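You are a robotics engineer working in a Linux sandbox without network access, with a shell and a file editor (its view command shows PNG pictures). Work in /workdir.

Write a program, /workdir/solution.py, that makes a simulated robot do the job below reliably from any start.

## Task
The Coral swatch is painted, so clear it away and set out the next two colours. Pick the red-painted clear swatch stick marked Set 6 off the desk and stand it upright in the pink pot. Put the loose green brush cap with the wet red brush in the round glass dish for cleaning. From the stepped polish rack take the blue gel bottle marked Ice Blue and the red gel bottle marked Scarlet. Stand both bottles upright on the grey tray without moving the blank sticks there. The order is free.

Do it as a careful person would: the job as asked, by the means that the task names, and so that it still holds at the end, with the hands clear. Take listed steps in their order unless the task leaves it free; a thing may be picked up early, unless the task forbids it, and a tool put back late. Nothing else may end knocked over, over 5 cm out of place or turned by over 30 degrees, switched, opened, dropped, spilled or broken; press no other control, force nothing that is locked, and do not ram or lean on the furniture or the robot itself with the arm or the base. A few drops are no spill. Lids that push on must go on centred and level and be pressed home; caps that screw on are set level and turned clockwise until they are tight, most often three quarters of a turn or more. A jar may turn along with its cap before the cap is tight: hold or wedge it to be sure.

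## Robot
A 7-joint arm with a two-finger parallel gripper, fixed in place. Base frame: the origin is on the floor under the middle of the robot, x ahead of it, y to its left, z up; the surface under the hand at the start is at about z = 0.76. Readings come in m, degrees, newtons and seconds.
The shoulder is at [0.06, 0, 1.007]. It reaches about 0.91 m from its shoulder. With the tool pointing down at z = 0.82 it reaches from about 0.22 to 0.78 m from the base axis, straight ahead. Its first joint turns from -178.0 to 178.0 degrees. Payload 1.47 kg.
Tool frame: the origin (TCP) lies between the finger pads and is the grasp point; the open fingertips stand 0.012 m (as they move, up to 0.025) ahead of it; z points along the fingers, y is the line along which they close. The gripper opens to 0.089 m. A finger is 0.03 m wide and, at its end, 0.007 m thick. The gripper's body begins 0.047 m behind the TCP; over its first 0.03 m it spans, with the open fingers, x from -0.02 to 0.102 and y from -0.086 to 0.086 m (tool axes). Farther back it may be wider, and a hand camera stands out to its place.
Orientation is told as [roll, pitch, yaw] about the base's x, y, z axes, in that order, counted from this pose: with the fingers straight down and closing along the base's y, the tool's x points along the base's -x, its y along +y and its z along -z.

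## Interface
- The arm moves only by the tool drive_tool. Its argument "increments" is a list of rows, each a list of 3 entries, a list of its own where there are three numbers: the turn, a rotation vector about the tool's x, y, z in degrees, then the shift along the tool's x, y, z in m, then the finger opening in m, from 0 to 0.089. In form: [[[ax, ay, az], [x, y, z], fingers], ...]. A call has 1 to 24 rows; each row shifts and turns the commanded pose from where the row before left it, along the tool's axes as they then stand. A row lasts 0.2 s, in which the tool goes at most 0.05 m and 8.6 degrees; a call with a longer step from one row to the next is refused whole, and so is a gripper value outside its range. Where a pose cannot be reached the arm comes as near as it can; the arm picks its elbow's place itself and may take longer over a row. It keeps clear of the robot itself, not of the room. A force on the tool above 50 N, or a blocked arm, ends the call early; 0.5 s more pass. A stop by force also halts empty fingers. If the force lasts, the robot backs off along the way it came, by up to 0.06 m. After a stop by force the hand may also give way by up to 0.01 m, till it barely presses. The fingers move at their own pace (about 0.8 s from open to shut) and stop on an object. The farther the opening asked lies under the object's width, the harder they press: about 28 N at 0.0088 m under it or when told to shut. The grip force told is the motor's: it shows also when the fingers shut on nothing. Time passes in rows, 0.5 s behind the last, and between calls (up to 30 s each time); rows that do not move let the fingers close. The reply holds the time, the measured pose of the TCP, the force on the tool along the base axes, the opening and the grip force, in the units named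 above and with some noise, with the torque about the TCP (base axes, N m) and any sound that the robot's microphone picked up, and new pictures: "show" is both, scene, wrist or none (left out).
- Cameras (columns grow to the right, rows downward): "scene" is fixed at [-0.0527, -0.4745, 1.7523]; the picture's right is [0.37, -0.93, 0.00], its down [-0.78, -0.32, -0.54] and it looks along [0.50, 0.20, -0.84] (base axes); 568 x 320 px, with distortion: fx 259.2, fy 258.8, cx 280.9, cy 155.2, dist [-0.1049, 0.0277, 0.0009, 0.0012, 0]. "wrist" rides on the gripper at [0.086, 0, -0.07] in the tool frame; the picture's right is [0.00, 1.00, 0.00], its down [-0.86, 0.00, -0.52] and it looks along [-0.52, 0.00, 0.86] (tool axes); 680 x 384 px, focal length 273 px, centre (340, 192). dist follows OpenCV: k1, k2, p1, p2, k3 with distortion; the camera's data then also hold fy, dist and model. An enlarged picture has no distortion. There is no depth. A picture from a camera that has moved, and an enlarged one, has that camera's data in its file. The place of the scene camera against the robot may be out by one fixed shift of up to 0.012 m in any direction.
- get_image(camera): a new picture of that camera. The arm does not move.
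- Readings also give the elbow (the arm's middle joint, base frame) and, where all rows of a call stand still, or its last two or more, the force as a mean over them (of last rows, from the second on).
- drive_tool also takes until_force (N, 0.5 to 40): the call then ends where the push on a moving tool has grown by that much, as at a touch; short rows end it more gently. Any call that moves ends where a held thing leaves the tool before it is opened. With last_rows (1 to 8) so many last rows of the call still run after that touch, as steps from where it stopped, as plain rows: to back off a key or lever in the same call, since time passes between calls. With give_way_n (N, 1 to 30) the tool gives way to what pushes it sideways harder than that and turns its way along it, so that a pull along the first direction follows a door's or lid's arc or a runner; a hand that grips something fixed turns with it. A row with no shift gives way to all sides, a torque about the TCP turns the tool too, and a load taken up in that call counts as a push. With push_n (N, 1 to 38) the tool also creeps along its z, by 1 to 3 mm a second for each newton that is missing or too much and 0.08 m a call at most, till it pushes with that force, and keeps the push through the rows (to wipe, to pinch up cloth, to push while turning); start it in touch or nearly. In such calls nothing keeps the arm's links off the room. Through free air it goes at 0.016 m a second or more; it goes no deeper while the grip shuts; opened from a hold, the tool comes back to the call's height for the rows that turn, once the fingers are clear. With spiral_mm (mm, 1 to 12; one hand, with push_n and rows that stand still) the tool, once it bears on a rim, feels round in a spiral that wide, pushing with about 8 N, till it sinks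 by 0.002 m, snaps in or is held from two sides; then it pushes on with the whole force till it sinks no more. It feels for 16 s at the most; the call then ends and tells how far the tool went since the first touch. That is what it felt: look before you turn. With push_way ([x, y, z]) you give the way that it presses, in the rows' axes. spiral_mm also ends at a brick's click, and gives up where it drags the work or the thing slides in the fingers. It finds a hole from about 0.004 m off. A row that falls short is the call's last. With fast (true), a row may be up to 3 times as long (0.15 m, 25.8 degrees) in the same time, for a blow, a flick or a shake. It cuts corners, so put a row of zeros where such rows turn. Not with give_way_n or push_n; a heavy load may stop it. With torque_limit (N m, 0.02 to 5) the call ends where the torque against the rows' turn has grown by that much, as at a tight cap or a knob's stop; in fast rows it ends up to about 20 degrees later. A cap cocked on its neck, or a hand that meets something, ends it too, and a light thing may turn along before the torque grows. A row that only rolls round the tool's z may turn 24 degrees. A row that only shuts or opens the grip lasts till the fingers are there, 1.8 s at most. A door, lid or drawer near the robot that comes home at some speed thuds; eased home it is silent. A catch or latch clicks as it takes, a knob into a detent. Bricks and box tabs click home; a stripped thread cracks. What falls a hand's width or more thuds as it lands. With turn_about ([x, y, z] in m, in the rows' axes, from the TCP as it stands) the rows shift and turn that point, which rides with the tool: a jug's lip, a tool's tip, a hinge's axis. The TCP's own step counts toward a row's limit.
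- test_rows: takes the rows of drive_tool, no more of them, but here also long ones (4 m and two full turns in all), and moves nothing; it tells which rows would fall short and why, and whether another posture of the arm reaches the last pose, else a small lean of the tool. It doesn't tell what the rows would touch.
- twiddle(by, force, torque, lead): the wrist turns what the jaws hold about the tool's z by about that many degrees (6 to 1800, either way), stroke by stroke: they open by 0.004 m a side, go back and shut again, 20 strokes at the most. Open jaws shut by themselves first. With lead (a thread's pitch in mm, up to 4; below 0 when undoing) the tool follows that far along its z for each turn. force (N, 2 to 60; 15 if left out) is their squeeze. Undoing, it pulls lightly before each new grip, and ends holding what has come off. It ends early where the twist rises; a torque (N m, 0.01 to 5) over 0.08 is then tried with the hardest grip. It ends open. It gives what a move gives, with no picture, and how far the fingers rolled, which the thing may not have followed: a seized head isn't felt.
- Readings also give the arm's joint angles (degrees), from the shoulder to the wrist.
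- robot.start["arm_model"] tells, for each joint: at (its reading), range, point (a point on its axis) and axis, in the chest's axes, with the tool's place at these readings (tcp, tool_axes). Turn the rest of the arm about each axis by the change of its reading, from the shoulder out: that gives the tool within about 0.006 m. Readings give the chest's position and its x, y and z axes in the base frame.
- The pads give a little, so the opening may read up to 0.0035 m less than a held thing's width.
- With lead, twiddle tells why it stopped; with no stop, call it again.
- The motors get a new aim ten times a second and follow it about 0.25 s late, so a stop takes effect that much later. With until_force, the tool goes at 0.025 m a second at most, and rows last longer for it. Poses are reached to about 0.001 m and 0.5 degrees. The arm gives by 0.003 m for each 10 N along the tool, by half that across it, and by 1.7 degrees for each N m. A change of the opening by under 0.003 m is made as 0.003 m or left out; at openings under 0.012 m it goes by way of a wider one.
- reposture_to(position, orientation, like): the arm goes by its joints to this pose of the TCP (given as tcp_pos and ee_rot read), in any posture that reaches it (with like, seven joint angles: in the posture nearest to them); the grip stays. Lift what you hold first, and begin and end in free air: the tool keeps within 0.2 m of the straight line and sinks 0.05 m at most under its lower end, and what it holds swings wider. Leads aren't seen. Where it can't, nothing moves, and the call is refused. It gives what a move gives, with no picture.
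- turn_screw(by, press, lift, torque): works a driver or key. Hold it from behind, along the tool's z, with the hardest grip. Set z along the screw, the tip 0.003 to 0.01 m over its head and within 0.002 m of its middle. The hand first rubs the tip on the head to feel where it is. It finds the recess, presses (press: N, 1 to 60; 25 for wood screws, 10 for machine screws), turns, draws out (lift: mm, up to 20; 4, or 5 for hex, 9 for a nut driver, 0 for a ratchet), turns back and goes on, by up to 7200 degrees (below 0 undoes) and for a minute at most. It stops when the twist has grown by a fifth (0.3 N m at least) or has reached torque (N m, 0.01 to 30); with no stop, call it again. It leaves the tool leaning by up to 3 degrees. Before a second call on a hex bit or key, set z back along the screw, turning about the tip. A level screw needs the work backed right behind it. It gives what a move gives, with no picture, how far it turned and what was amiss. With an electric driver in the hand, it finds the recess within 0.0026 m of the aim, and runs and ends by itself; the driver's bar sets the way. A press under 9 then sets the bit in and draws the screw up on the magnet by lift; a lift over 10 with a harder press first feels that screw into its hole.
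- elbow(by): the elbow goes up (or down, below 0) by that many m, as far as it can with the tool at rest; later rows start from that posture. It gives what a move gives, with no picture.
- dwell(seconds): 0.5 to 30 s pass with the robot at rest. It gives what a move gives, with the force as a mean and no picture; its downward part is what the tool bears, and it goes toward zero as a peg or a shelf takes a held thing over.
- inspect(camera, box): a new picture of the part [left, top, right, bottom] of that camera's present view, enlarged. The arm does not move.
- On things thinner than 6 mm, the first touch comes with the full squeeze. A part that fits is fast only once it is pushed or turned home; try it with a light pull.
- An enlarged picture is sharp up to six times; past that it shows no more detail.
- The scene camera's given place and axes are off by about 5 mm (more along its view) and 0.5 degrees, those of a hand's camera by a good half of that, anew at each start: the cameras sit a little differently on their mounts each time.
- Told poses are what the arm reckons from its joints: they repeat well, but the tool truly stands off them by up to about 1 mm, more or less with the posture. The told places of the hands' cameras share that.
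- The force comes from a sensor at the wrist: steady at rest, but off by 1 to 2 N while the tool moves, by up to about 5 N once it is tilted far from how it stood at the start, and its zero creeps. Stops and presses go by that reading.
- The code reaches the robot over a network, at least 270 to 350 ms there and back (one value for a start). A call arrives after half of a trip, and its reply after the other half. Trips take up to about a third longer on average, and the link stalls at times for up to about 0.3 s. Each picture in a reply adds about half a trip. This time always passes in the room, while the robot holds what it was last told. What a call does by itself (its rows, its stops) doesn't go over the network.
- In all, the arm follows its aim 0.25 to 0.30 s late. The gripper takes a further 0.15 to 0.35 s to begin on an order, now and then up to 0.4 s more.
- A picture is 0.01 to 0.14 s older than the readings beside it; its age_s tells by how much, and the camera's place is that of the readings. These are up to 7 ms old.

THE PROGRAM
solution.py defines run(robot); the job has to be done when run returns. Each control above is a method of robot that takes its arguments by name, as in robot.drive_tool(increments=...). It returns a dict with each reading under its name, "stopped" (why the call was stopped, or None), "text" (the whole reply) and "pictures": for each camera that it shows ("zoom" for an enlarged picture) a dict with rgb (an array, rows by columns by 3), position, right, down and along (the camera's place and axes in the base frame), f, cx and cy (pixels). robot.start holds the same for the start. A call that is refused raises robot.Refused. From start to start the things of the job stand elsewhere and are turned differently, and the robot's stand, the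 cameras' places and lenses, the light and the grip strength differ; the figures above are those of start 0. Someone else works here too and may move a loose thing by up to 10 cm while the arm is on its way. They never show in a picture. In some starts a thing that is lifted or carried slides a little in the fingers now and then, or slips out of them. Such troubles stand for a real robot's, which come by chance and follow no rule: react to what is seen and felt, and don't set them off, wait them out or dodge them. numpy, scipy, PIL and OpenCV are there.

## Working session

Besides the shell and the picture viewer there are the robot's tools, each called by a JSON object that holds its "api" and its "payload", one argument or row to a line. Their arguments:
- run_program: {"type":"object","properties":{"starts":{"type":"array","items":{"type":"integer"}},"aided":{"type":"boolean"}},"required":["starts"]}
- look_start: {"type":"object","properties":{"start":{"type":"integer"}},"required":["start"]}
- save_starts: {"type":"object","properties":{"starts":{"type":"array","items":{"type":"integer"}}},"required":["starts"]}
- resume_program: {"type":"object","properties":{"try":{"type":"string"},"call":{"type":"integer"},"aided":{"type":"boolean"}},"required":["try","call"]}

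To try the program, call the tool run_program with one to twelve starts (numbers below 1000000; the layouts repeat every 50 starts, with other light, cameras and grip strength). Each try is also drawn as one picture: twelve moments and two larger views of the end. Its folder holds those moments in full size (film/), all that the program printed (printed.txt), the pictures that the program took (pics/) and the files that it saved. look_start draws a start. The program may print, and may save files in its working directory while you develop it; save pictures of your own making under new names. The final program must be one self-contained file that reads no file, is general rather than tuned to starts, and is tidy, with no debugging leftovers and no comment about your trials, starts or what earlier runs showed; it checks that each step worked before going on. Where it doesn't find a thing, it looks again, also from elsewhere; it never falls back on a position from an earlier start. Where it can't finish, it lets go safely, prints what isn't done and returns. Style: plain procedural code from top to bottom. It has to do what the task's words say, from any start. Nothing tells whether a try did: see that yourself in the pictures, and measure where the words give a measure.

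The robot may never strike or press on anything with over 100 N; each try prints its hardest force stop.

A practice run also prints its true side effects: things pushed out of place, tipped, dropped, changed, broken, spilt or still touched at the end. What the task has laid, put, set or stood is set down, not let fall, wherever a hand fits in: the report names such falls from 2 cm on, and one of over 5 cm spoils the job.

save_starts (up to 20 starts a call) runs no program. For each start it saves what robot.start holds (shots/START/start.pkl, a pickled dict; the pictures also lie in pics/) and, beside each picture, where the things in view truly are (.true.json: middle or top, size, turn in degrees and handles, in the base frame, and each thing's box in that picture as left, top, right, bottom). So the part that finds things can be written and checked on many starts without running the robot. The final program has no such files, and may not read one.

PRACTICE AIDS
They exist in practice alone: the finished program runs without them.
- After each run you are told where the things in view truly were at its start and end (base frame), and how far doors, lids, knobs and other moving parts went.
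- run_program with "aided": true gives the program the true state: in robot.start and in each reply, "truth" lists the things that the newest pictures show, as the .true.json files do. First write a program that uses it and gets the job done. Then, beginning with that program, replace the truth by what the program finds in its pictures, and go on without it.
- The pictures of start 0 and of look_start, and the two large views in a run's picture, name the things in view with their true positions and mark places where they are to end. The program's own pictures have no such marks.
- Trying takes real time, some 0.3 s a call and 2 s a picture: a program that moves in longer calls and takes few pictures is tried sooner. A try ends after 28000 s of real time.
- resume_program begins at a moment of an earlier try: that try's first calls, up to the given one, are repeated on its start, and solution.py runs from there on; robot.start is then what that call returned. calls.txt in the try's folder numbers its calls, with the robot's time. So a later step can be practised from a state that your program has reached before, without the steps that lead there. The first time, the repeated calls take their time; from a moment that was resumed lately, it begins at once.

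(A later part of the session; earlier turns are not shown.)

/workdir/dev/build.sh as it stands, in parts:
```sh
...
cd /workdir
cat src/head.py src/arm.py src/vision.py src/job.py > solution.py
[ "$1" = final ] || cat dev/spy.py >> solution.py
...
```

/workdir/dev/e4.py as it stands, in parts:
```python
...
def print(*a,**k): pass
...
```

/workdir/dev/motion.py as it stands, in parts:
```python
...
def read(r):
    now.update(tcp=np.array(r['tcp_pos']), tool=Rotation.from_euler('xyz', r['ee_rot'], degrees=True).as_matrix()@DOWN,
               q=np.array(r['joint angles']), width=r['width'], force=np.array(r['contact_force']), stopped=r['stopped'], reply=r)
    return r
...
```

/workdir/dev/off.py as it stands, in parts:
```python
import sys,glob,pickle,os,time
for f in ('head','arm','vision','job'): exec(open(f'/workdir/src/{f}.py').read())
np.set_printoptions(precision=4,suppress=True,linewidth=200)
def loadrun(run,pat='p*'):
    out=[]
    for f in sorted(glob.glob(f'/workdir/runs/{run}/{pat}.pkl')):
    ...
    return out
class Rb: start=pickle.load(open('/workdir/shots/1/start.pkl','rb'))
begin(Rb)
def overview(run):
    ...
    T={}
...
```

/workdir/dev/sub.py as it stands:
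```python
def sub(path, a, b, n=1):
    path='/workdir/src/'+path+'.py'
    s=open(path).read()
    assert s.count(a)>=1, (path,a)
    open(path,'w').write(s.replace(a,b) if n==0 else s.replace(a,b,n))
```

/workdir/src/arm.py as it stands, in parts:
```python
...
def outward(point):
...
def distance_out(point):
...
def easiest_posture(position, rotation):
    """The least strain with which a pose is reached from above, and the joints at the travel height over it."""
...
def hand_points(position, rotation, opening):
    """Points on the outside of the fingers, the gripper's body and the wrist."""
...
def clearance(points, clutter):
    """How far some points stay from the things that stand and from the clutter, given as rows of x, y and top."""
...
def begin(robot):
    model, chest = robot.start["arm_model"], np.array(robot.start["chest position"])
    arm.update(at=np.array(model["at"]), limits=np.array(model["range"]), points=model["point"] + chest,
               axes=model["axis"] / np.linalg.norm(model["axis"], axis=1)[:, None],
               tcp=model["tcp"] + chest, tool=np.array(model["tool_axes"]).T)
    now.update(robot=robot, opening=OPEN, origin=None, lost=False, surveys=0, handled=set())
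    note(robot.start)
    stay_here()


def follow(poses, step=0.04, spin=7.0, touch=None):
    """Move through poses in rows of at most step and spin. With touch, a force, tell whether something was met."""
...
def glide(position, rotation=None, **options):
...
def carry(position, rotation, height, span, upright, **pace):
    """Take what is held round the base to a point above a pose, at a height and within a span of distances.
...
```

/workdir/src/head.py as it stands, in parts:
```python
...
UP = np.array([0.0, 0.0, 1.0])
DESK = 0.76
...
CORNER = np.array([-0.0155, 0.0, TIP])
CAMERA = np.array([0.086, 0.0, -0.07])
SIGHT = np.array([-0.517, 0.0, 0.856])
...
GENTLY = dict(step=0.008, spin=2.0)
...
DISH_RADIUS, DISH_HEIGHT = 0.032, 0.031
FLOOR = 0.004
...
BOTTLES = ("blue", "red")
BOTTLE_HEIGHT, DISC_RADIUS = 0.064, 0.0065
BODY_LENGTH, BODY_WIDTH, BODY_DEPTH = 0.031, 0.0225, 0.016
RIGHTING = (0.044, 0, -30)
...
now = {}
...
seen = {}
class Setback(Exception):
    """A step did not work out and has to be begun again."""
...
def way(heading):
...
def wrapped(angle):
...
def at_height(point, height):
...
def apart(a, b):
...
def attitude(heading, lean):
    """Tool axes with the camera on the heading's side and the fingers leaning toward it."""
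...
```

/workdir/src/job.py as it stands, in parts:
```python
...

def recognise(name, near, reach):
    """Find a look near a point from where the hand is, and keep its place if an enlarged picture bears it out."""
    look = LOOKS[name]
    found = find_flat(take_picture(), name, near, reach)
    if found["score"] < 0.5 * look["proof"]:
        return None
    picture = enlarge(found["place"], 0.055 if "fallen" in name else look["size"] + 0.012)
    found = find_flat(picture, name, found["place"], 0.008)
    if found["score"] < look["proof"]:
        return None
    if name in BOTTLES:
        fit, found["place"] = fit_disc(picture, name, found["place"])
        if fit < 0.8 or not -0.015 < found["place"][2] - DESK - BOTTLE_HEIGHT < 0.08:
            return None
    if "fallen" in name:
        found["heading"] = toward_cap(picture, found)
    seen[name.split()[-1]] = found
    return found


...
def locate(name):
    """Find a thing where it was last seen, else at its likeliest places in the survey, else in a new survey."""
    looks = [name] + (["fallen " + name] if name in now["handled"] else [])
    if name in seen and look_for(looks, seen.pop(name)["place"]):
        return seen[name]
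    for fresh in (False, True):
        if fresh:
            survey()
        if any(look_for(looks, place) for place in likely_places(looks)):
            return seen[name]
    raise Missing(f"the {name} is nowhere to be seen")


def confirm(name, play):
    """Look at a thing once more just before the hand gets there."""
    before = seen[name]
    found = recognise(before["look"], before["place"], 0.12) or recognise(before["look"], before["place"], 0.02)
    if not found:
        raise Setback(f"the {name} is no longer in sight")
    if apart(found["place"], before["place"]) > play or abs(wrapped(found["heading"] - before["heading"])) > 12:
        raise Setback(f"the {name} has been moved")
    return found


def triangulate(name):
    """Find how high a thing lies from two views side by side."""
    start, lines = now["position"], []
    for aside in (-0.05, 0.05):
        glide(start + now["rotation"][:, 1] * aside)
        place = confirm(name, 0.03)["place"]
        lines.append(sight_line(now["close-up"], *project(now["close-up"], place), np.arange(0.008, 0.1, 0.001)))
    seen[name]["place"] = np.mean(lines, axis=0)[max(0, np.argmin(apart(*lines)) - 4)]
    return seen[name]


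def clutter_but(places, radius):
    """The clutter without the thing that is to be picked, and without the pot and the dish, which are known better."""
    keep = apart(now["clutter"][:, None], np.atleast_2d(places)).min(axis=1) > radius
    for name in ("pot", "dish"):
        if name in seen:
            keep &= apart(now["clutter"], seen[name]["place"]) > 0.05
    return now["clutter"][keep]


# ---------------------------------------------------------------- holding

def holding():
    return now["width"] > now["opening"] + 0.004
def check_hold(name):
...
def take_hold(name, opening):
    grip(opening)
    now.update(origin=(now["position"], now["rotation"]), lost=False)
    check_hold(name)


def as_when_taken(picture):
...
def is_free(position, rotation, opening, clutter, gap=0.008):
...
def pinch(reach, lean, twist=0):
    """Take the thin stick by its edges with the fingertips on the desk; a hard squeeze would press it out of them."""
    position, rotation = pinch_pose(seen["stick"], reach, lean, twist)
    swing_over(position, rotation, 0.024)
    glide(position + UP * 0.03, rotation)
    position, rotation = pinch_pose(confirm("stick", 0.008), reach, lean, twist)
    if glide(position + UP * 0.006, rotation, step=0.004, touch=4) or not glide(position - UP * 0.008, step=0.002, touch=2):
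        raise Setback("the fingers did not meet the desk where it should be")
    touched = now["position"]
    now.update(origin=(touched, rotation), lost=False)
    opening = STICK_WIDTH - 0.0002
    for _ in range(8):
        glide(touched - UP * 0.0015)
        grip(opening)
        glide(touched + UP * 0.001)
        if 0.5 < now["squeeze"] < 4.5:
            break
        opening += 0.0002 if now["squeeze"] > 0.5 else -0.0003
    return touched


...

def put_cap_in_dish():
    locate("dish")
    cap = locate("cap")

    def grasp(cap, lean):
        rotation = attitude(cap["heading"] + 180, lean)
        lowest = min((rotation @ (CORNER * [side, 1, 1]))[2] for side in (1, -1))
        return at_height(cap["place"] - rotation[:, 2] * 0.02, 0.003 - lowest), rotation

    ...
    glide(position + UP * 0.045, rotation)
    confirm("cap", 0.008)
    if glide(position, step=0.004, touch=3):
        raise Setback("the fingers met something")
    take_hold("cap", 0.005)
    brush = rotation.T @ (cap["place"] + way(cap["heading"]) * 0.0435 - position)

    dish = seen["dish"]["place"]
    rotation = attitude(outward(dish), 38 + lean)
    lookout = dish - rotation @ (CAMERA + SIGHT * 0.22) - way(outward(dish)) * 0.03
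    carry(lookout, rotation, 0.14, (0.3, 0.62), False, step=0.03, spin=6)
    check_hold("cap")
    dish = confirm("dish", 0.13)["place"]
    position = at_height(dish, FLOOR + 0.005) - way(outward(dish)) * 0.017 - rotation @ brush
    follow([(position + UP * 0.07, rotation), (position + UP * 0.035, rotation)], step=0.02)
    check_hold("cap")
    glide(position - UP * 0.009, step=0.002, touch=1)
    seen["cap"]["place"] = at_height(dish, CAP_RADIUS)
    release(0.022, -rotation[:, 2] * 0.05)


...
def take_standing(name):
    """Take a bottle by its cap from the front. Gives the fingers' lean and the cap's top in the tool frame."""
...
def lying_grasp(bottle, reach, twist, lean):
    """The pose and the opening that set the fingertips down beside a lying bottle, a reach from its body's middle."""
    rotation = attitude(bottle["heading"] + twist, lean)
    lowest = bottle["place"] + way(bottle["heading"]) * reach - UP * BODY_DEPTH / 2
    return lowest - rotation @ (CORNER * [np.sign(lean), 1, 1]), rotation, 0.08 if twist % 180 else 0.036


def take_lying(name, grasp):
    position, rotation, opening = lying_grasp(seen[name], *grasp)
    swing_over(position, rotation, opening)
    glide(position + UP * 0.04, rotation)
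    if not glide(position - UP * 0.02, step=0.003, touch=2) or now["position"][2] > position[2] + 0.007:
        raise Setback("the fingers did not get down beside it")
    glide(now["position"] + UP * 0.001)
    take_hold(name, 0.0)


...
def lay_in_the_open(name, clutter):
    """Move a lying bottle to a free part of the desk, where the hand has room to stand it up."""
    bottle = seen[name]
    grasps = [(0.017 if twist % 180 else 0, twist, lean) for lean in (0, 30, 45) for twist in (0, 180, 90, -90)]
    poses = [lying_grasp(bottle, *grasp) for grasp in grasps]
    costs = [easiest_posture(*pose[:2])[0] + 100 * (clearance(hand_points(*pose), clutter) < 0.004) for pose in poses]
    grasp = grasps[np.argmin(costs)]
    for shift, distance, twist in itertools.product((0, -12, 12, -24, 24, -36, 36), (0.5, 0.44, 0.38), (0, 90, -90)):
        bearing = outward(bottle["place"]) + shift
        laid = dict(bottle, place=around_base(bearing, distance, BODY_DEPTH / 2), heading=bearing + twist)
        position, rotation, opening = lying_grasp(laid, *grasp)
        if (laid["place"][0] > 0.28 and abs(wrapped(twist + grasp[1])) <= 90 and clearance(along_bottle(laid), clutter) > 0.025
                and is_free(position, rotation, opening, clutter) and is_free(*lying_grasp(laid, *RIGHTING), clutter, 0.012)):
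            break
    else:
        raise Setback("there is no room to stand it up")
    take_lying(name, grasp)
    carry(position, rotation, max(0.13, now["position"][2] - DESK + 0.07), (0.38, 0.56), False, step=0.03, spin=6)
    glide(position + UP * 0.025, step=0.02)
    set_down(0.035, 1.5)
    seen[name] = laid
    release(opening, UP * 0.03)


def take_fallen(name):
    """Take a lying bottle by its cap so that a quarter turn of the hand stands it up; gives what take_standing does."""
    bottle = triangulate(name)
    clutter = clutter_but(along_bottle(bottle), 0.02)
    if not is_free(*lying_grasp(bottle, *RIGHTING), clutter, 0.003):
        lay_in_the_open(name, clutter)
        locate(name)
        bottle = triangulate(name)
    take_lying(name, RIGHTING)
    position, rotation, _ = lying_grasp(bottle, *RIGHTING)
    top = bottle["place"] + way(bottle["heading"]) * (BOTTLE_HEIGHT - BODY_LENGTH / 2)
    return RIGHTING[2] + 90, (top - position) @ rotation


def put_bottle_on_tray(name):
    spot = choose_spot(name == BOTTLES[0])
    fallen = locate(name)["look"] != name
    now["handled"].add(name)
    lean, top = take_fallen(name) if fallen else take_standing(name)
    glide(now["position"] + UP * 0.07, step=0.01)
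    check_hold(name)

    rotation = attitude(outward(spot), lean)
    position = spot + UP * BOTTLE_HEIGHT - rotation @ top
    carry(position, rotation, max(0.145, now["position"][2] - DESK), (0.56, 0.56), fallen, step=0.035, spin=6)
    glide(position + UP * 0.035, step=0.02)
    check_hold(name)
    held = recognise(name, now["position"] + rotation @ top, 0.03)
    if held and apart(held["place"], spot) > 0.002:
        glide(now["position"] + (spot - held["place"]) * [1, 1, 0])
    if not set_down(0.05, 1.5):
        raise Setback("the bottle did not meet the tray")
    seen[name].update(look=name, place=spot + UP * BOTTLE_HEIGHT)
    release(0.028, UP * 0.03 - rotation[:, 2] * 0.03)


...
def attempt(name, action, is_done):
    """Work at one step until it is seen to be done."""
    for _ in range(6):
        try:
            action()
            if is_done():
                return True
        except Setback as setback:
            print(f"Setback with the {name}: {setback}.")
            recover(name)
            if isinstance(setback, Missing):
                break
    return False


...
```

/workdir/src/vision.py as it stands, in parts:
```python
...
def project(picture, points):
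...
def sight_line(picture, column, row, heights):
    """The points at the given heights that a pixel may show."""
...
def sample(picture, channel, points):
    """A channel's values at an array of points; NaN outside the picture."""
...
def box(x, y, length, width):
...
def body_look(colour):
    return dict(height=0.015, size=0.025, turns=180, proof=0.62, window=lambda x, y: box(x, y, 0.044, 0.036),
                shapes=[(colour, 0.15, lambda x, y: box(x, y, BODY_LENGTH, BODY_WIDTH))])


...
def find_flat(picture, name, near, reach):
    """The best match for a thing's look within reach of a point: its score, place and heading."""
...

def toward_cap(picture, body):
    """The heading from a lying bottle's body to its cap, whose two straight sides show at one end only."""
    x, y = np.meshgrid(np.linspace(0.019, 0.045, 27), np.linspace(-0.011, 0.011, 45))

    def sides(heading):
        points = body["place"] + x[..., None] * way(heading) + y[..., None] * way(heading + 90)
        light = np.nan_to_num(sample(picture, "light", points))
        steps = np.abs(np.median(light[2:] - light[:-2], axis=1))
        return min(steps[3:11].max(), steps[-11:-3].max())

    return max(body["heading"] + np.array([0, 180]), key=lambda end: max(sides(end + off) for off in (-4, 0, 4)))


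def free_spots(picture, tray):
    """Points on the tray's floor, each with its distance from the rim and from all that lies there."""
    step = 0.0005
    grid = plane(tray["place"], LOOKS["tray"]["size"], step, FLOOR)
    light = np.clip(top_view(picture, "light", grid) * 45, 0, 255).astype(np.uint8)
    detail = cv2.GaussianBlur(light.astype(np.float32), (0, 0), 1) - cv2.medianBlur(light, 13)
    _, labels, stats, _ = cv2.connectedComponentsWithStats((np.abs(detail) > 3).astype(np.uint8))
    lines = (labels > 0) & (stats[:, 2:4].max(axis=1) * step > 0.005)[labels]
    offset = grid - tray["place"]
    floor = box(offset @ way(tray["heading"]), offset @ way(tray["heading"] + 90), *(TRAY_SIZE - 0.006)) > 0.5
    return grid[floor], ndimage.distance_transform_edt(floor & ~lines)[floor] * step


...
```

View /workdir/pics/a.png

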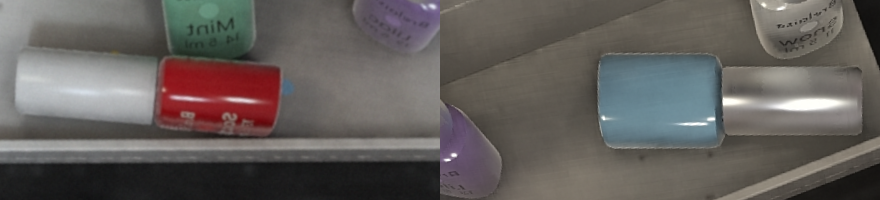

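```bash
cd /workdir && python - <<'EOF'
import sys; sys.path.insert(0,'dev')
from sub import sub
s=open('src/vision.py').read()
a=s.index('def toward_cap('); b=s.index('def free_spots(')
s=s[:a]+'''def toward_cap(pictures, place, axis):
    """The heading from a lying bottle's body to its cap, whose two straight sides show at one end only."""
    x, y = np.meshgrid(np.linspace(0.019, 0.045, 27), np.linspace(-0.011, 0.011, 45))

    def sides(picture, heading):
        points = place + x[..., None] * way(heading) + y[..., None] * way(heading + 90)
        light = np.nan_to_num(sample(picture, "light", points))
        steps = np.abs(np.median(light[2:] - light[:-2], axis=1))
        return min(steps[3:11].max(), steps[-11:-3].max())

    headings = [axis + end + off for end in (0, 180) for off in range(-9, 10, 3)]
    return max(headings, key=lambda heading: sum(sides(picture, heading) for picture in pictures))


'''+s[b:]
open('src/vision.py','w').write(s)
sub('vision','turns=180, proof=0.62, window=lambda x, y: box(x, y, 0.044, 0.036)','turns=180, proof=0.55, window=lambda x, y: box(x, y, 0.044, 0.036)')
sub('job','''    if "fallen" in name:
        found["heading"] = toward_cap(picture, found)
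''','')
sub('job','''def recognise(name, near, reach):
    """Find a look near a point from where the hand is, and keep its place if an enlarged picture bears it out."""
''','''def recognise(name, near, reach, strictness=1.0):
    """Find a look near a point from where the hand is, and keep its place if an enlarged picture bears it out."""
''')
sub('job','''    if found["score"] < look["proof"]:
        return None
    if name in BOTTLES:''','''    if found["score"] < strictness * look["proof"]:
        return None
    if name in BOTTLES:''')
s=open('src/job.py').read()
a=s.index('def confirm('); b=s.index('def clutter_but(')
s=s[:a]+'''def confirm(name, play):
    """Look at a thing once more just before the hand gets there; a second view from higher up moves the glare."""
    before, position = seen[name], now["position"]
    found = recognise(name, before["place"], 0.12, 0.85)
    if not found:
        glide(position + UP * 0.04, **GENTLY)
        found = recognise(name, before["place"], 0.12, 0.85)
        if not found:
            raise Setback(f"the {name} is no longer in sight")
    if apart(found["place"], before["place"]) > play or abs(wrapped(found["heading"] - before["heading"])) > 12:
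        raise Setback(f"the {name} has been moved")
    if now["position"] is not position:
        glide(position, **GENTLY)
    return found


def triangulate(name):
    """Find how high a fallen bottle lies and where its cap points, from two views side by side."""
    start, look, pictures, lines = now["position"], "fallen " + name, [], []
    for aside in (-0.05, 0.05):
        glide(start + now["rotation"][:, 1] * aside)
        found = recognise(look, seen[name]["place"], 0.03, 0.85)
        if not found:
            raise Setback(f"the {name} is no longer in sight")
        pictures.append(now["close-up"])
        lines.append(sight_line(pictures[-1], *project(pictures[-1], found["place"]), np.arange(0.008, 0.1, 0.001)))
    # The sight lines meet on the body's upper side, some 4 mm over its axis.
    place = np.mean(lines, axis=0)[max(0, np.argmin(apart(*lines)) - 4)]
    axis = max((find_flat(picture, look, place, 0.006) for picture in pictures), key=lambda fit: fit["score"])["heading"]
    seen[name].update(place=place, heading=toward_cap(pictures, place, axis))
    return seen[name]


'''+s[b:]
open('src/job.py','w').write(s)
sub('job','''    lowest = bottle["place"] + way(bottle["heading"]) * reach - UP * BODY_DEPTH / 2
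    return lowest - rotation @ (CORNER * [np.sign(lean), 1, 1]), rotation, 0.08 if twist % 180 else 0.036
''','''    lowest = bottle["place"] + way(bottle["heading"]) * reach - UP * BODY_DEPTH / 2
    if twist % 180:
        return lowest - rotation @ WIDE_CORNER, rotation, BOTTLE_HEIGHT + 0.013
    return lowest - rotation @ (CORNER * [np.sign(lean), 1, 1]), rotation, BODY_WIDTH + 0.013
''')
sub('head','''CAMERA = np''','''WIDE_CORNER = np.array([-0.0155, 0.0, 0.0165])
CAMERA = np''')
sub('job','''    if not glide(position - UP * 0.02, step=0.003, touch=2) or now["position"][2] > position[2] + 0.007:
        raise Setback("the fingers did not get down beside it")
    glide(now["position"] + UP * 0.001)
''','''    if not glide(position - UP * 0.02, step=0.003, touch=2) or now["position"][2] > position[2] + 0.011:
        now["blocked"].append((name, grasp))
        raise Setback("the fingers did not get down beside it")
    glide(now["position"] + UP * (0.004 if grasp[1] % 180 else 0.001))
''')
sub('job','''    grasps = [(0.017 if twist % 180 else 0, twist, lean) for lean in (0, 30, 45) for twist in (0, 180, 90, -90)]
    poses = [lying_grasp(bottle, *grasp) for grasp in grasps]
    costs = [easiest_posture(*pose[:2])[0] + 100 * (clearance(hand_points(*pose), clutter) < 0.004) for pose in poses]
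    grasp = grasps[np.argmin(costs)]
''','''
    def drawback(grasp):
        position, rotation, opening = lying_grasp(bottle, *grasp)
        cramped = clearance(hand_points(position, rotation, opening), clutter) < 0.004
        return easiest_posture(position, rotation)[0] + 100 * cramped + 150 * now["blocked"].count((name, grasp))

    grasp = min(((0.017 if twist % 180 else 0, twist, lean) for lean in (0, 20, 35, 50) for twist in (0, 180, 90, -90)),
                key=drawback)
''')
sub('job','''    if not is_free(*lying_grasp(bottle, *RIGHTING), clutter, 0.003):
''','''    if not is_free(*lying_grasp(bottle, *RIGHTING), clutter, 0.003) or (name, RIGHTING) in now["blocked"]:
''')
sub('arm','handled=set())','handled=set(), blocked=[])')
sub('job','''    now["handled"].add(name)
    lean, top = take_fallen(name) if fallen else take_standing(name)
    glide(now["position"] + UP * 0.07, step=0.01)
    check_hold(name)
''','''    on_rack = name not in now["handled"]
    lean, top = take_fallen(name) if fallen else take_standing(name)
    position, rotation = now["origin"]
    if on_rack:
        # Just clear of the rack's lip, or of the row in front, and straight out of the rack.
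        clear = position + UP * (0.03 if position[2] - DESK < 0.085 else 0.055)
        back = -way(outward(position))
        follow([(clear, rotation), (clear + back * 0.05, rotation), (at_height(clear + back * 0.12, 0.15), rotation)], step=0.02)
    else:
        glide(position + UP * 0.07, step=0.02)
    check_hold(name)
''')
sub('job','''    now.update(origin=(now["position"], now["rotation"]), lost=False)
    check_hold(name)
''','''    now.update(origin=(now["position"], now["rotation"]), lost=False)
    now["handled"].add(name)
    check_hold(name)
''')
sub('job','(["fallen " + name] if name in now["handled"] else [])','(["fallen " + name] if name in BOTTLES and name in now["handled"] else [])')
sub('job','''    rotation = attitude(outward(dish), 38 + lean)
    lookout = dish - rotation @ (CAMERA + SIGHT * 0.22) - way(outward(dish)) * 0.03
    carry(lookout, rotation, 0.14, (0.3, 0.62), False, step=0.03, spin=6)
    check_hold("cap")
    dish = confirm("dish", 0.13)["place"]
    position = at_height(dish, FLOOR + 0.005) - way(outward(dish)) * 0.017 - rotation @ brush
''','''    heading = min((outward(dish) + twist for twist in range(-90, 91, 30)), key=lambda heading: dish_approach(heading, lean)[0])
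    _, lookout, rotation = dish_approach(heading, lean)
    carry(lookout, rotation, 0.14, (0.3, 0.62), heading != outward(dish), step=0.03, spin=6)
    check_hold("cap")
    dish = confirm("dish", 0.13)["place"]
    position = at_height(dish, FLOOR + 0.005) - way(heading) * 0.017 - rotation @ brush
''')
sub('job','''def put_cap_in_dish():''','''def dish_approach(heading, lean):
    """How awkward it is to come to the dish along a heading, and the pose from which the camera sees it."""
    dish = seen["dish"]["place"]
    lookout, rotation = at_height(dish - way(heading) * 0.085, 0.14), attitude(heading, 38 + lean)
    cramped = clearance(hand_points(lookout - UP * 0.06, rotation, 0.022), now["clutter"][:0]) < 0.01
    return easiest_posture(lookout, rotation)[0] + 0.3 * abs(heading - outward(dish)) + 100 * cramped, lookout, rotation


def put_cap_in_dish():''')
sub('job','for _ in range(6):\n        try:','for _ in range(8):\n        try:')
EOF
cat > dev/t3.py <<'EOF'
exec(open('/workdir/dev/off.py').read())
for d in ((.249,-.272),(.22,-.2),(.25,-.35),(.3,-.28),(.335,-.369),(.405,-.465),(.252,-.579),(.294,-.673),(.447,-.623),(.35,-.75)):
    seen['dish']=dict(look='dish',place=at_height(d,DISH_HEIGHT)); now['clutter']=np.zeros((0,3)); o=outward(seen['dish']['place'])
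    print(d,round(distance_out(seen['dish']['place']),2),[round(float(min(999,dish_approach(o+t,0)[0]))) for t in range(-90,91,30)])
EOF
python dev/t3.py
```

```text
(0.249, -0.272) 0.33 [32, 27, 999, 999, 999, 27, 32]
(0.22, -0.2) 0.26 [32, 54, 999, 999, 999, 54, 32]
(0.25, -0.35) 0.4 [30, 24, 80, 999, 80, 24, 30]
(0.3, -0.28) 0.37 [31, 24, 117, 999, 117, 24, 31]
(0.335, -0.369) 0.46 [31, 24, 25, 56, 25, 24, 31]
(0.405, -0.465) 0.58 [31, 23, 16, 0, 16, 23, 31]
(0.252, -0.579) 0.61 [31, 23, 16, 0, 16, 23, 31]
(0.294, -0.673) 0.71 [999, 23, 15, 0, 15, 23, 999]
(0.447, -0.623) 0.73 [999, 23, 15, 0, 15, 23, 999]
(0.35, -0.75) 0.8 [999, 999, 14, 0, 14, 999, 999]
```

```bash
cd /workdir && cat dev/build.sh && wc -l src/*.py
```

```text
#!/bin/sh
cd /workdir
cat src/head.py src/arm.py src/vision.py src/job.py > solution.py
[ "$1" = final ] || cat dev/spy.py >> solution.py
python -m pyflakes solution.py 2>/dev/null; python -c "import ast;ast.parse(open('solution.py').read())"; wc -l solution.py
  223 src/arm.py
   93 src/head.py
  568 src/job.py
  291 src/vision.py
 1175 total
```

```bash
cd /workdir && cat src/head.py src/arm.py
```

```text
"""Clear away the painted swatch and its brush cap, and set out two gel bottles on the tray."""
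import contextlib
import itertools

import cv2
import numpy as np
from scipy import ndimage
from scipy.spatial.transform import Rotation

# Lengths are in metres and angles in degrees; heights of things are counted from the desk.
UP = np.array([0.0, 0.0, 1.0])
DESK = 0.76

# The hand, in the tool frame.
DOWN = np.diag([-1.0, 1.0, -1.0])
OPEN = 0.089
TIP = 0.0255
CORNER = np.array([-0.0155, 0.0, TIP])
WIDE_CORNER = np.array([-0.0155, 0.0, 0.0165])
CAMERA = np.array([0.086, 0.0, -0.07])
SIGHT = np.array([-0.517, 0.0, 0.856])
MAST_BEARING, ELBOW_ROOM = 118, 0.157
TRAVEL = 0.22
GENTLY = dict(step=0.008, spin=2.0)

# The things of the job.
POT_RADIUS, POT_HEIGHT = 0.033, 0.075
DISH_RADIUS, DISH_HEIGHT = 0.032, 0.031
FLOOR = 0.004
TRAY_SIZE = np.array([0.150, 0.125])
CAP_RADIUS = 0.008
BOTTLES = ("blue", "red")
BOTTLE_HEIGHT, DISC_RADIUS = 0.064, 0.0065
BODY_LENGTH, BODY_WIDTH, BODY_DEPTH = 0.031, 0.0225, 0.016
RIGHTING = (0.044, 0, -30)
STICK_WIDTH, MARK_TO_FOOT = 0.01, 0.0303
MARK = ("    .++                   .+  ",
        "   +##+.       +.        .#+  ",
        "  .#+.    ..   ++.      .##.  ",
        "  .#+    +##..+##+      +#+   ",
        "   .#+  .#+++.+#.      .###+. ",
        "    .#+ ##+++ ++       +#.+#+ ",
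        " .. .#+.#+..  ++       #+ +#. ",
        " +++##. ++++..##+.     ####+  ",
        "  .++.  .++.  .+.      .++.   ",
        "                              ")

arm = {}
now = {}
lens = {"shift": np.zeros(3), "gain": np.ones(3, np.float32)}
seen = {}


class Setback(Exception):
    """A step did not work out and has to be begun again."""


class Missing(Setback):
    """A thing was not found although the whole desk was searched anew."""


# ---------------------------------------------------------------- geometry

def turn(vector):
    return cv2.Rodrigues(np.asarray(vector, float))[0]


def turn_vector(matrix):
    return Rotation.from_matrix(matrix).as_rotvec()


def way(heading):
    angle = np.radians(heading)
    return np.stack([np.cos(angle), np.sin(angle), np.zeros_like(angle)], axis=-1)


def wrapped(angle):
    return (angle + 180) % 360 - 180


def at_height(point, height):
    return np.array([point[0], point[1], DESK + height])


def apart(a, b):
    return np.linalg.norm((a - b)[..., :2], axis=-1)


def attitude(heading, lean):
    """Tool axes with the camera on the heading's side and the fingers leaning toward it."""
    return turn(UP * np.radians(heading)) @ turn([0, -np.radians(lean), 0]) @ np.diag([1.0, -1.0, -1.0])


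# ---------------------------------------------------------------- the arm's reach

def outward(point):
    x, y, _ = point - arm["points"][0]
    return float(np.degrees(np.arctan2(y, x)))


def distance_out(point):
    return float(apart(point, arm["points"][0]))


def around_base(bearing, distance, height):
    return at_height(arm["points"][0] + way(bearing) * distance, height)


def forward(joints):
    """The tool's pose, and a point and the axis of each joint."""
    rotation, shift, points, axes = np.eye(3), np.zeros(3), [], []
    for point, axis, angle in zip(arm["points"], arm["axes"], np.radians(joints - arm["at"])):
        points.append(rotation @ point + shift)
        axes.append(rotation @ axis)
        rotation = rotation @ turn(axis * angle)
        shift = points[-1] - rotation @ point
    return rotation @ arm["tcp"] + shift, rotation @ arm["tool"], np.array(points), np.array(axes)


def inverse(position, rotation, joints):
    """The joints that reach a pose, searched from the given ones; None if there are none."""
    joints = np.array(joints, float)
    for _ in range(40):
        tcp, tool, points, axes = forward(joints)
        miss = np.r_[position - tcp, 0.3 * turn_vector(rotation @ tool.T)]
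        if np.linalg.norm(miss) < 5e-4:
            return joints
        jacobian = np.vstack([np.cross(axes, tcp - points).T, 0.3 * axes.T])
        step = jacobian.T @ np.linalg.solve(jacobian @ jacobian.T + 1e-4 * np.eye(6), miss)
        joints += np.degrees(step * min(1, 0.4 / np.abs(step).max()))
        joints = np.clip(joints, arm["limits"][:, 0] + 2, arm["limits"][:, 1] - 2)
    return None


def distance_to_link(points, start, end):
    share = np.clip((points - start) @ (end - start) / np.sum((end - start) ** 2), 0, 1)
    return np.linalg.norm(points - start - share[:, None] * (end - start), axis=1).min()


def strain(joints):
    """How awkward a posture is; infinite near a joint's limit, the robot itself or the desk."""
    tcp, tool, points, _ = forward(joints)
    hand = np.vstack([points[5], tcp + [[0, 0, -0.26], [0, 0, -0.18], [0, 0, -0.1], [0.06, 0, -0.07], [0, 0, 0]] @ tool.T])
    gap = min(distance_to_link(hand, points[0] - UP * 0.27, points[0]), distance_to_link(hand, points[0], points[2]))
    margin = np.minimum(joints - arm["limits"][:, 0], arm["limits"][:, 1] - joints).min()
    toward_mast = (points[2] - points[0]) @ way(MAST_BEARING)
    if gap < 0.15 or margin < 6 or points[3][2] < DESK + 0.2 or toward_mast > ELBOW_ROOM:
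        return np.inf
    straight_wrist = max(0, 25 - abs(joints[5])) * abs(np.sin(np.radians(joints[4])))
    return (0.3 * abs(joints[2]) + 0.1 * abs(joints[4]) + straight_wrist + 3 * max(0, 25 - margin)
            + 1000 * max(0, 0.22 - gap) + 600 * max(0, DESK + 0.2 - points[5][2]))


def easiest_posture(position, rotation):
    """The least strain with which a pose is reached from above, and the joints at the travel height over it."""
    best = (np.inf, None)
    for swivel, (fifth, last) in itertools.product((0, -20, 20, -45, 45, -70, 70),
                                                   ((0, 0), (0, 140), (0, -140), (60, -120), (-60, 120))):
        low = inverse(position, rotation, [outward(position) + swivel, 15, -swivel, 120, fifth, 50, last])
        high = None if low is None else inverse(lifted(position), rotation, low)
        if high is not None and high[5] > 5 and abs(high[4]) < 110:
            best = min(best, (max(strain(low), strain(high)), high), key=lambda option: option[0])
        if best[0] < 5:
            break
    return best


def lifted(position):
    return at_height(position, max(position[2] - DESK, TRAVEL))


def hand_points(position, rotation, opening):
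    """Points on the outside of the fingers, the gripper's body and the wrist."""
    points = []
    for z in np.linspace(TIP, -0.065, 8):
        half = opening / 2 + np.interp(z, (-0.06, -0.045, -0.022, -0.012), (0.05, 0.026, 0.014, 0.009))
        points += [(x, y, z) for x in (-0.016, 0, 0.016) for y in np.linspace(-half, half, 7)]
    points += itertools.product((0.04, 0.07, 0.102), np.linspace(-0.05, 0.05, 5), (-0.047, -0.077))
    points += [way(angle) * 0.047 + UP * z for angle in range(0, 360, 30) for z in np.arange(-0.27, -0.07, 0.02)]
    return position + np.array(points) @ rotation.T


def clearance(points, clutter):
    """How far some points stay from the things that stand and from the clutter, given as rows of x, y and top."""
    gaps = [0.05]
    standing = [("pot", POT_RADIUS, POT_HEIGHT + 0.03), ("dish", DISH_RADIUS, DISH_HEIGHT + 0.012)]
    for name, radius, height in standing + [(name, BODY_WIDTH / 2, BOTTLE_HEIGHT) for name in BOTTLES]:
        if name in seen and seen[name]["look"] == name:
            gaps.append(np.maximum(apart(points, seen[name]["place"]) - radius, points[:, 2] - DESK - height).min())
    close = clutter[apart(clutter, points.mean(axis=0)) < 0.25]
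    if len(close):
        gaps.append(np.maximum(apart(points[:, None], close), points[:, None, 2] - close[:, 2]).min())
    return min(gaps)


# ---------------------------------------------------------------- moving

def note(reply):
    """Keep a reply's readings."""
    now.update(tcp=np.array(reply["tcp_pos"]), joints=np.array(reply["joint angles"]), width=reply["width"],
               tool=Rotation.from_euler("xyz", reply["ee_rot"], degrees=True).as_matrix() @ DOWN,
               squeeze=reply["finger_force"], stopped=reply["stopped"])


def stay_here():
    """Count further moves from where the tool really is."""
    now.update(position=now["tcp"], rotation=now["tool"])


def begin(robot):
    model, chest = robot.start["arm_model"], np.array(robot.start["chest position"])
    arm.update(at=np.array(model["at"]), limits=np.array(model["range"]), points=model["point"] + chest,
               axes=model["axis"] / np.linalg.norm(model["axis"], axis=1)[:, None],
               tcp=model["tcp"] + chest, tool=np.array(model["tool_axes"]).T)
    now.update(robot=robot, opening=OPEN, origin=None, lost=False, surveys=0, handled=set(), blocked=[])
    note(robot.start)
    stay_here()


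def follow(poses, step=0.04, spin=7.0, touch=None):
    """Move through poses in rows of at most step and spin. With touch, a force, tell whether something was met."""
    rows, ends = [], []
    position, rotation = now["position"], now["rotation"]
    for goal, goal_rotation in poses:
        vector = turn_vector(rotation.T @ goal_rotation)
        count = int(np.ceil(max(0.5, np.linalg.norm(goal - position) / step, np.degrees(np.linalg.norm(vector)) / spin)))
        shift = (goal - position) / count
        for _ in range(count):
            rows.append([np.degrees(vector / count).tolist(), (rotation.T @ shift).tolist(), now["opening"]])
            position, rotation = position + shift, rotation @ turn(vector / count)
            ends.append((position, rotation))
    options = {"until_force": touch} if touch else {}
    for first in range(0, len(rows), 24):
        note(now["robot"].drive_tool(increments=rows[first:first + 24], **options))
        now["position"], now["rotation"] = ends[min(first + 24, len(rows)) - 1]
        short = (np.linalg.norm(now["tcp"] - now["position"]) > 0.006
                 or np.linalg.norm(turn_vector(now["tool"].T @ now["rotation"])) > 0.05)
        if now["stopped"] or short:
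            stay_here()
            now["lost"] = "left the tool" in (now["stopped"] or "")
            if touch and now["stopped"] and not now["lost"]:
                return True
            raise Setback(now["stopped"] or "the arm fell short")
    return False


def glide(position, rotation=None, **options):
    return follow([(position, now["rotation"] if rotation is None else rotation)], **options)


def grip(opening):
    now["opening"] = opening
    for rows in (1, 2):
        note(now["robot"].drive_tool(increments=[[[0, 0, 0], [0, 0, 0], opening]] * rows))
        if now["stopped"]:
            stay_here()


def rise():
    if now["position"][2] < DESK + TRAVEL - 0.005:
        glide(lifted(now["position"]))


def reposture(position, rotation, joints):
    angles = Rotation.from_matrix(rotation @ DOWN).as_euler("xyz", degrees=True)
    try:
        note(now["robot"].reposture_to(position=position.tolist(), orientation=angles.tolist(), like=joints.tolist()))
    except now["robot"].Refused:
        return False
    if now["stopped"]:
        stay_here()
        raise Setback(now["stopped"])
    note(now["robot"].drive_tool(increments=[[[0, 0, 0], [0, 0, 0], now["opening"]]]))
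    stay_here()
    return True


def swing_over(position, rotation, opening):
    """Take the empty hand to the travel height over a pose, if need be by way of a plain posture."""
    joints = easiest_posture(position, rotation)[1]
    if joints is None:
        raise Setback("a place is out of reach")
    rise()
    if not reposture(lifted(position), rotation, joints):
        bearing = (outward(position) + outward(now["position"])) / 2
        plain = around_base(bearing, 0.42, 0.3), attitude(bearing, 0)
        if not (reposture(*plain, easiest_posture(*plain)[1]) and reposture(lifted(position), rotation, joints)):
            raise Setback("the arm found no way")
    if opening != now["opening"]:
        grip(opening)


def heading_and_lean(rotation):
    heading = np.degrees(np.arctan2(rotation[0, 1], -rotation[1, 1]))
    return heading, np.degrees(np.arctan2(rotation[:, 2] @ way(heading), -rotation[2, 2]))


def carry(position, rotation, height, span, upright, **pace):
    """Take what is held round the base to a point above a pose, at a height and within a span of distances.

    With upright, the fingers point down while the hand turns, which keeps the elbow in place."""
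    (heading, lean), (last_heading, last_lean) = heading_and_lean(now["rotation"]), heading_and_lean(rotation)
    start = now["position"]
    first = np.array([outward(start), np.clip(distance_out(start), *span), heading - outward(start), lean])
    last = np.array([outward(position), np.clip(distance_out(position), *span), last_heading - outward(position), last_lean])
    if upright:
        first[3] = last[3] = 0
    follow([(at_height(start, max(height, start[2] - DESK)), now["rotation"]),
            (around_base(*first[:2], height), attitude(heading, first[3]))], **pace)
    first[2] = wrapped(first[2] + now["joints"][6]) - now["joints"][6]
    last[2] = wrapped(last[2])
    stops = [(around_base(bearing, distance, height), attitude(bearing + twist, lean))
             for bearing, distance, twist, lean in np.linspace(first, last, 5)[1:]]
    follow(stops + [(at_height(position, height), rotation)], **pace)
```

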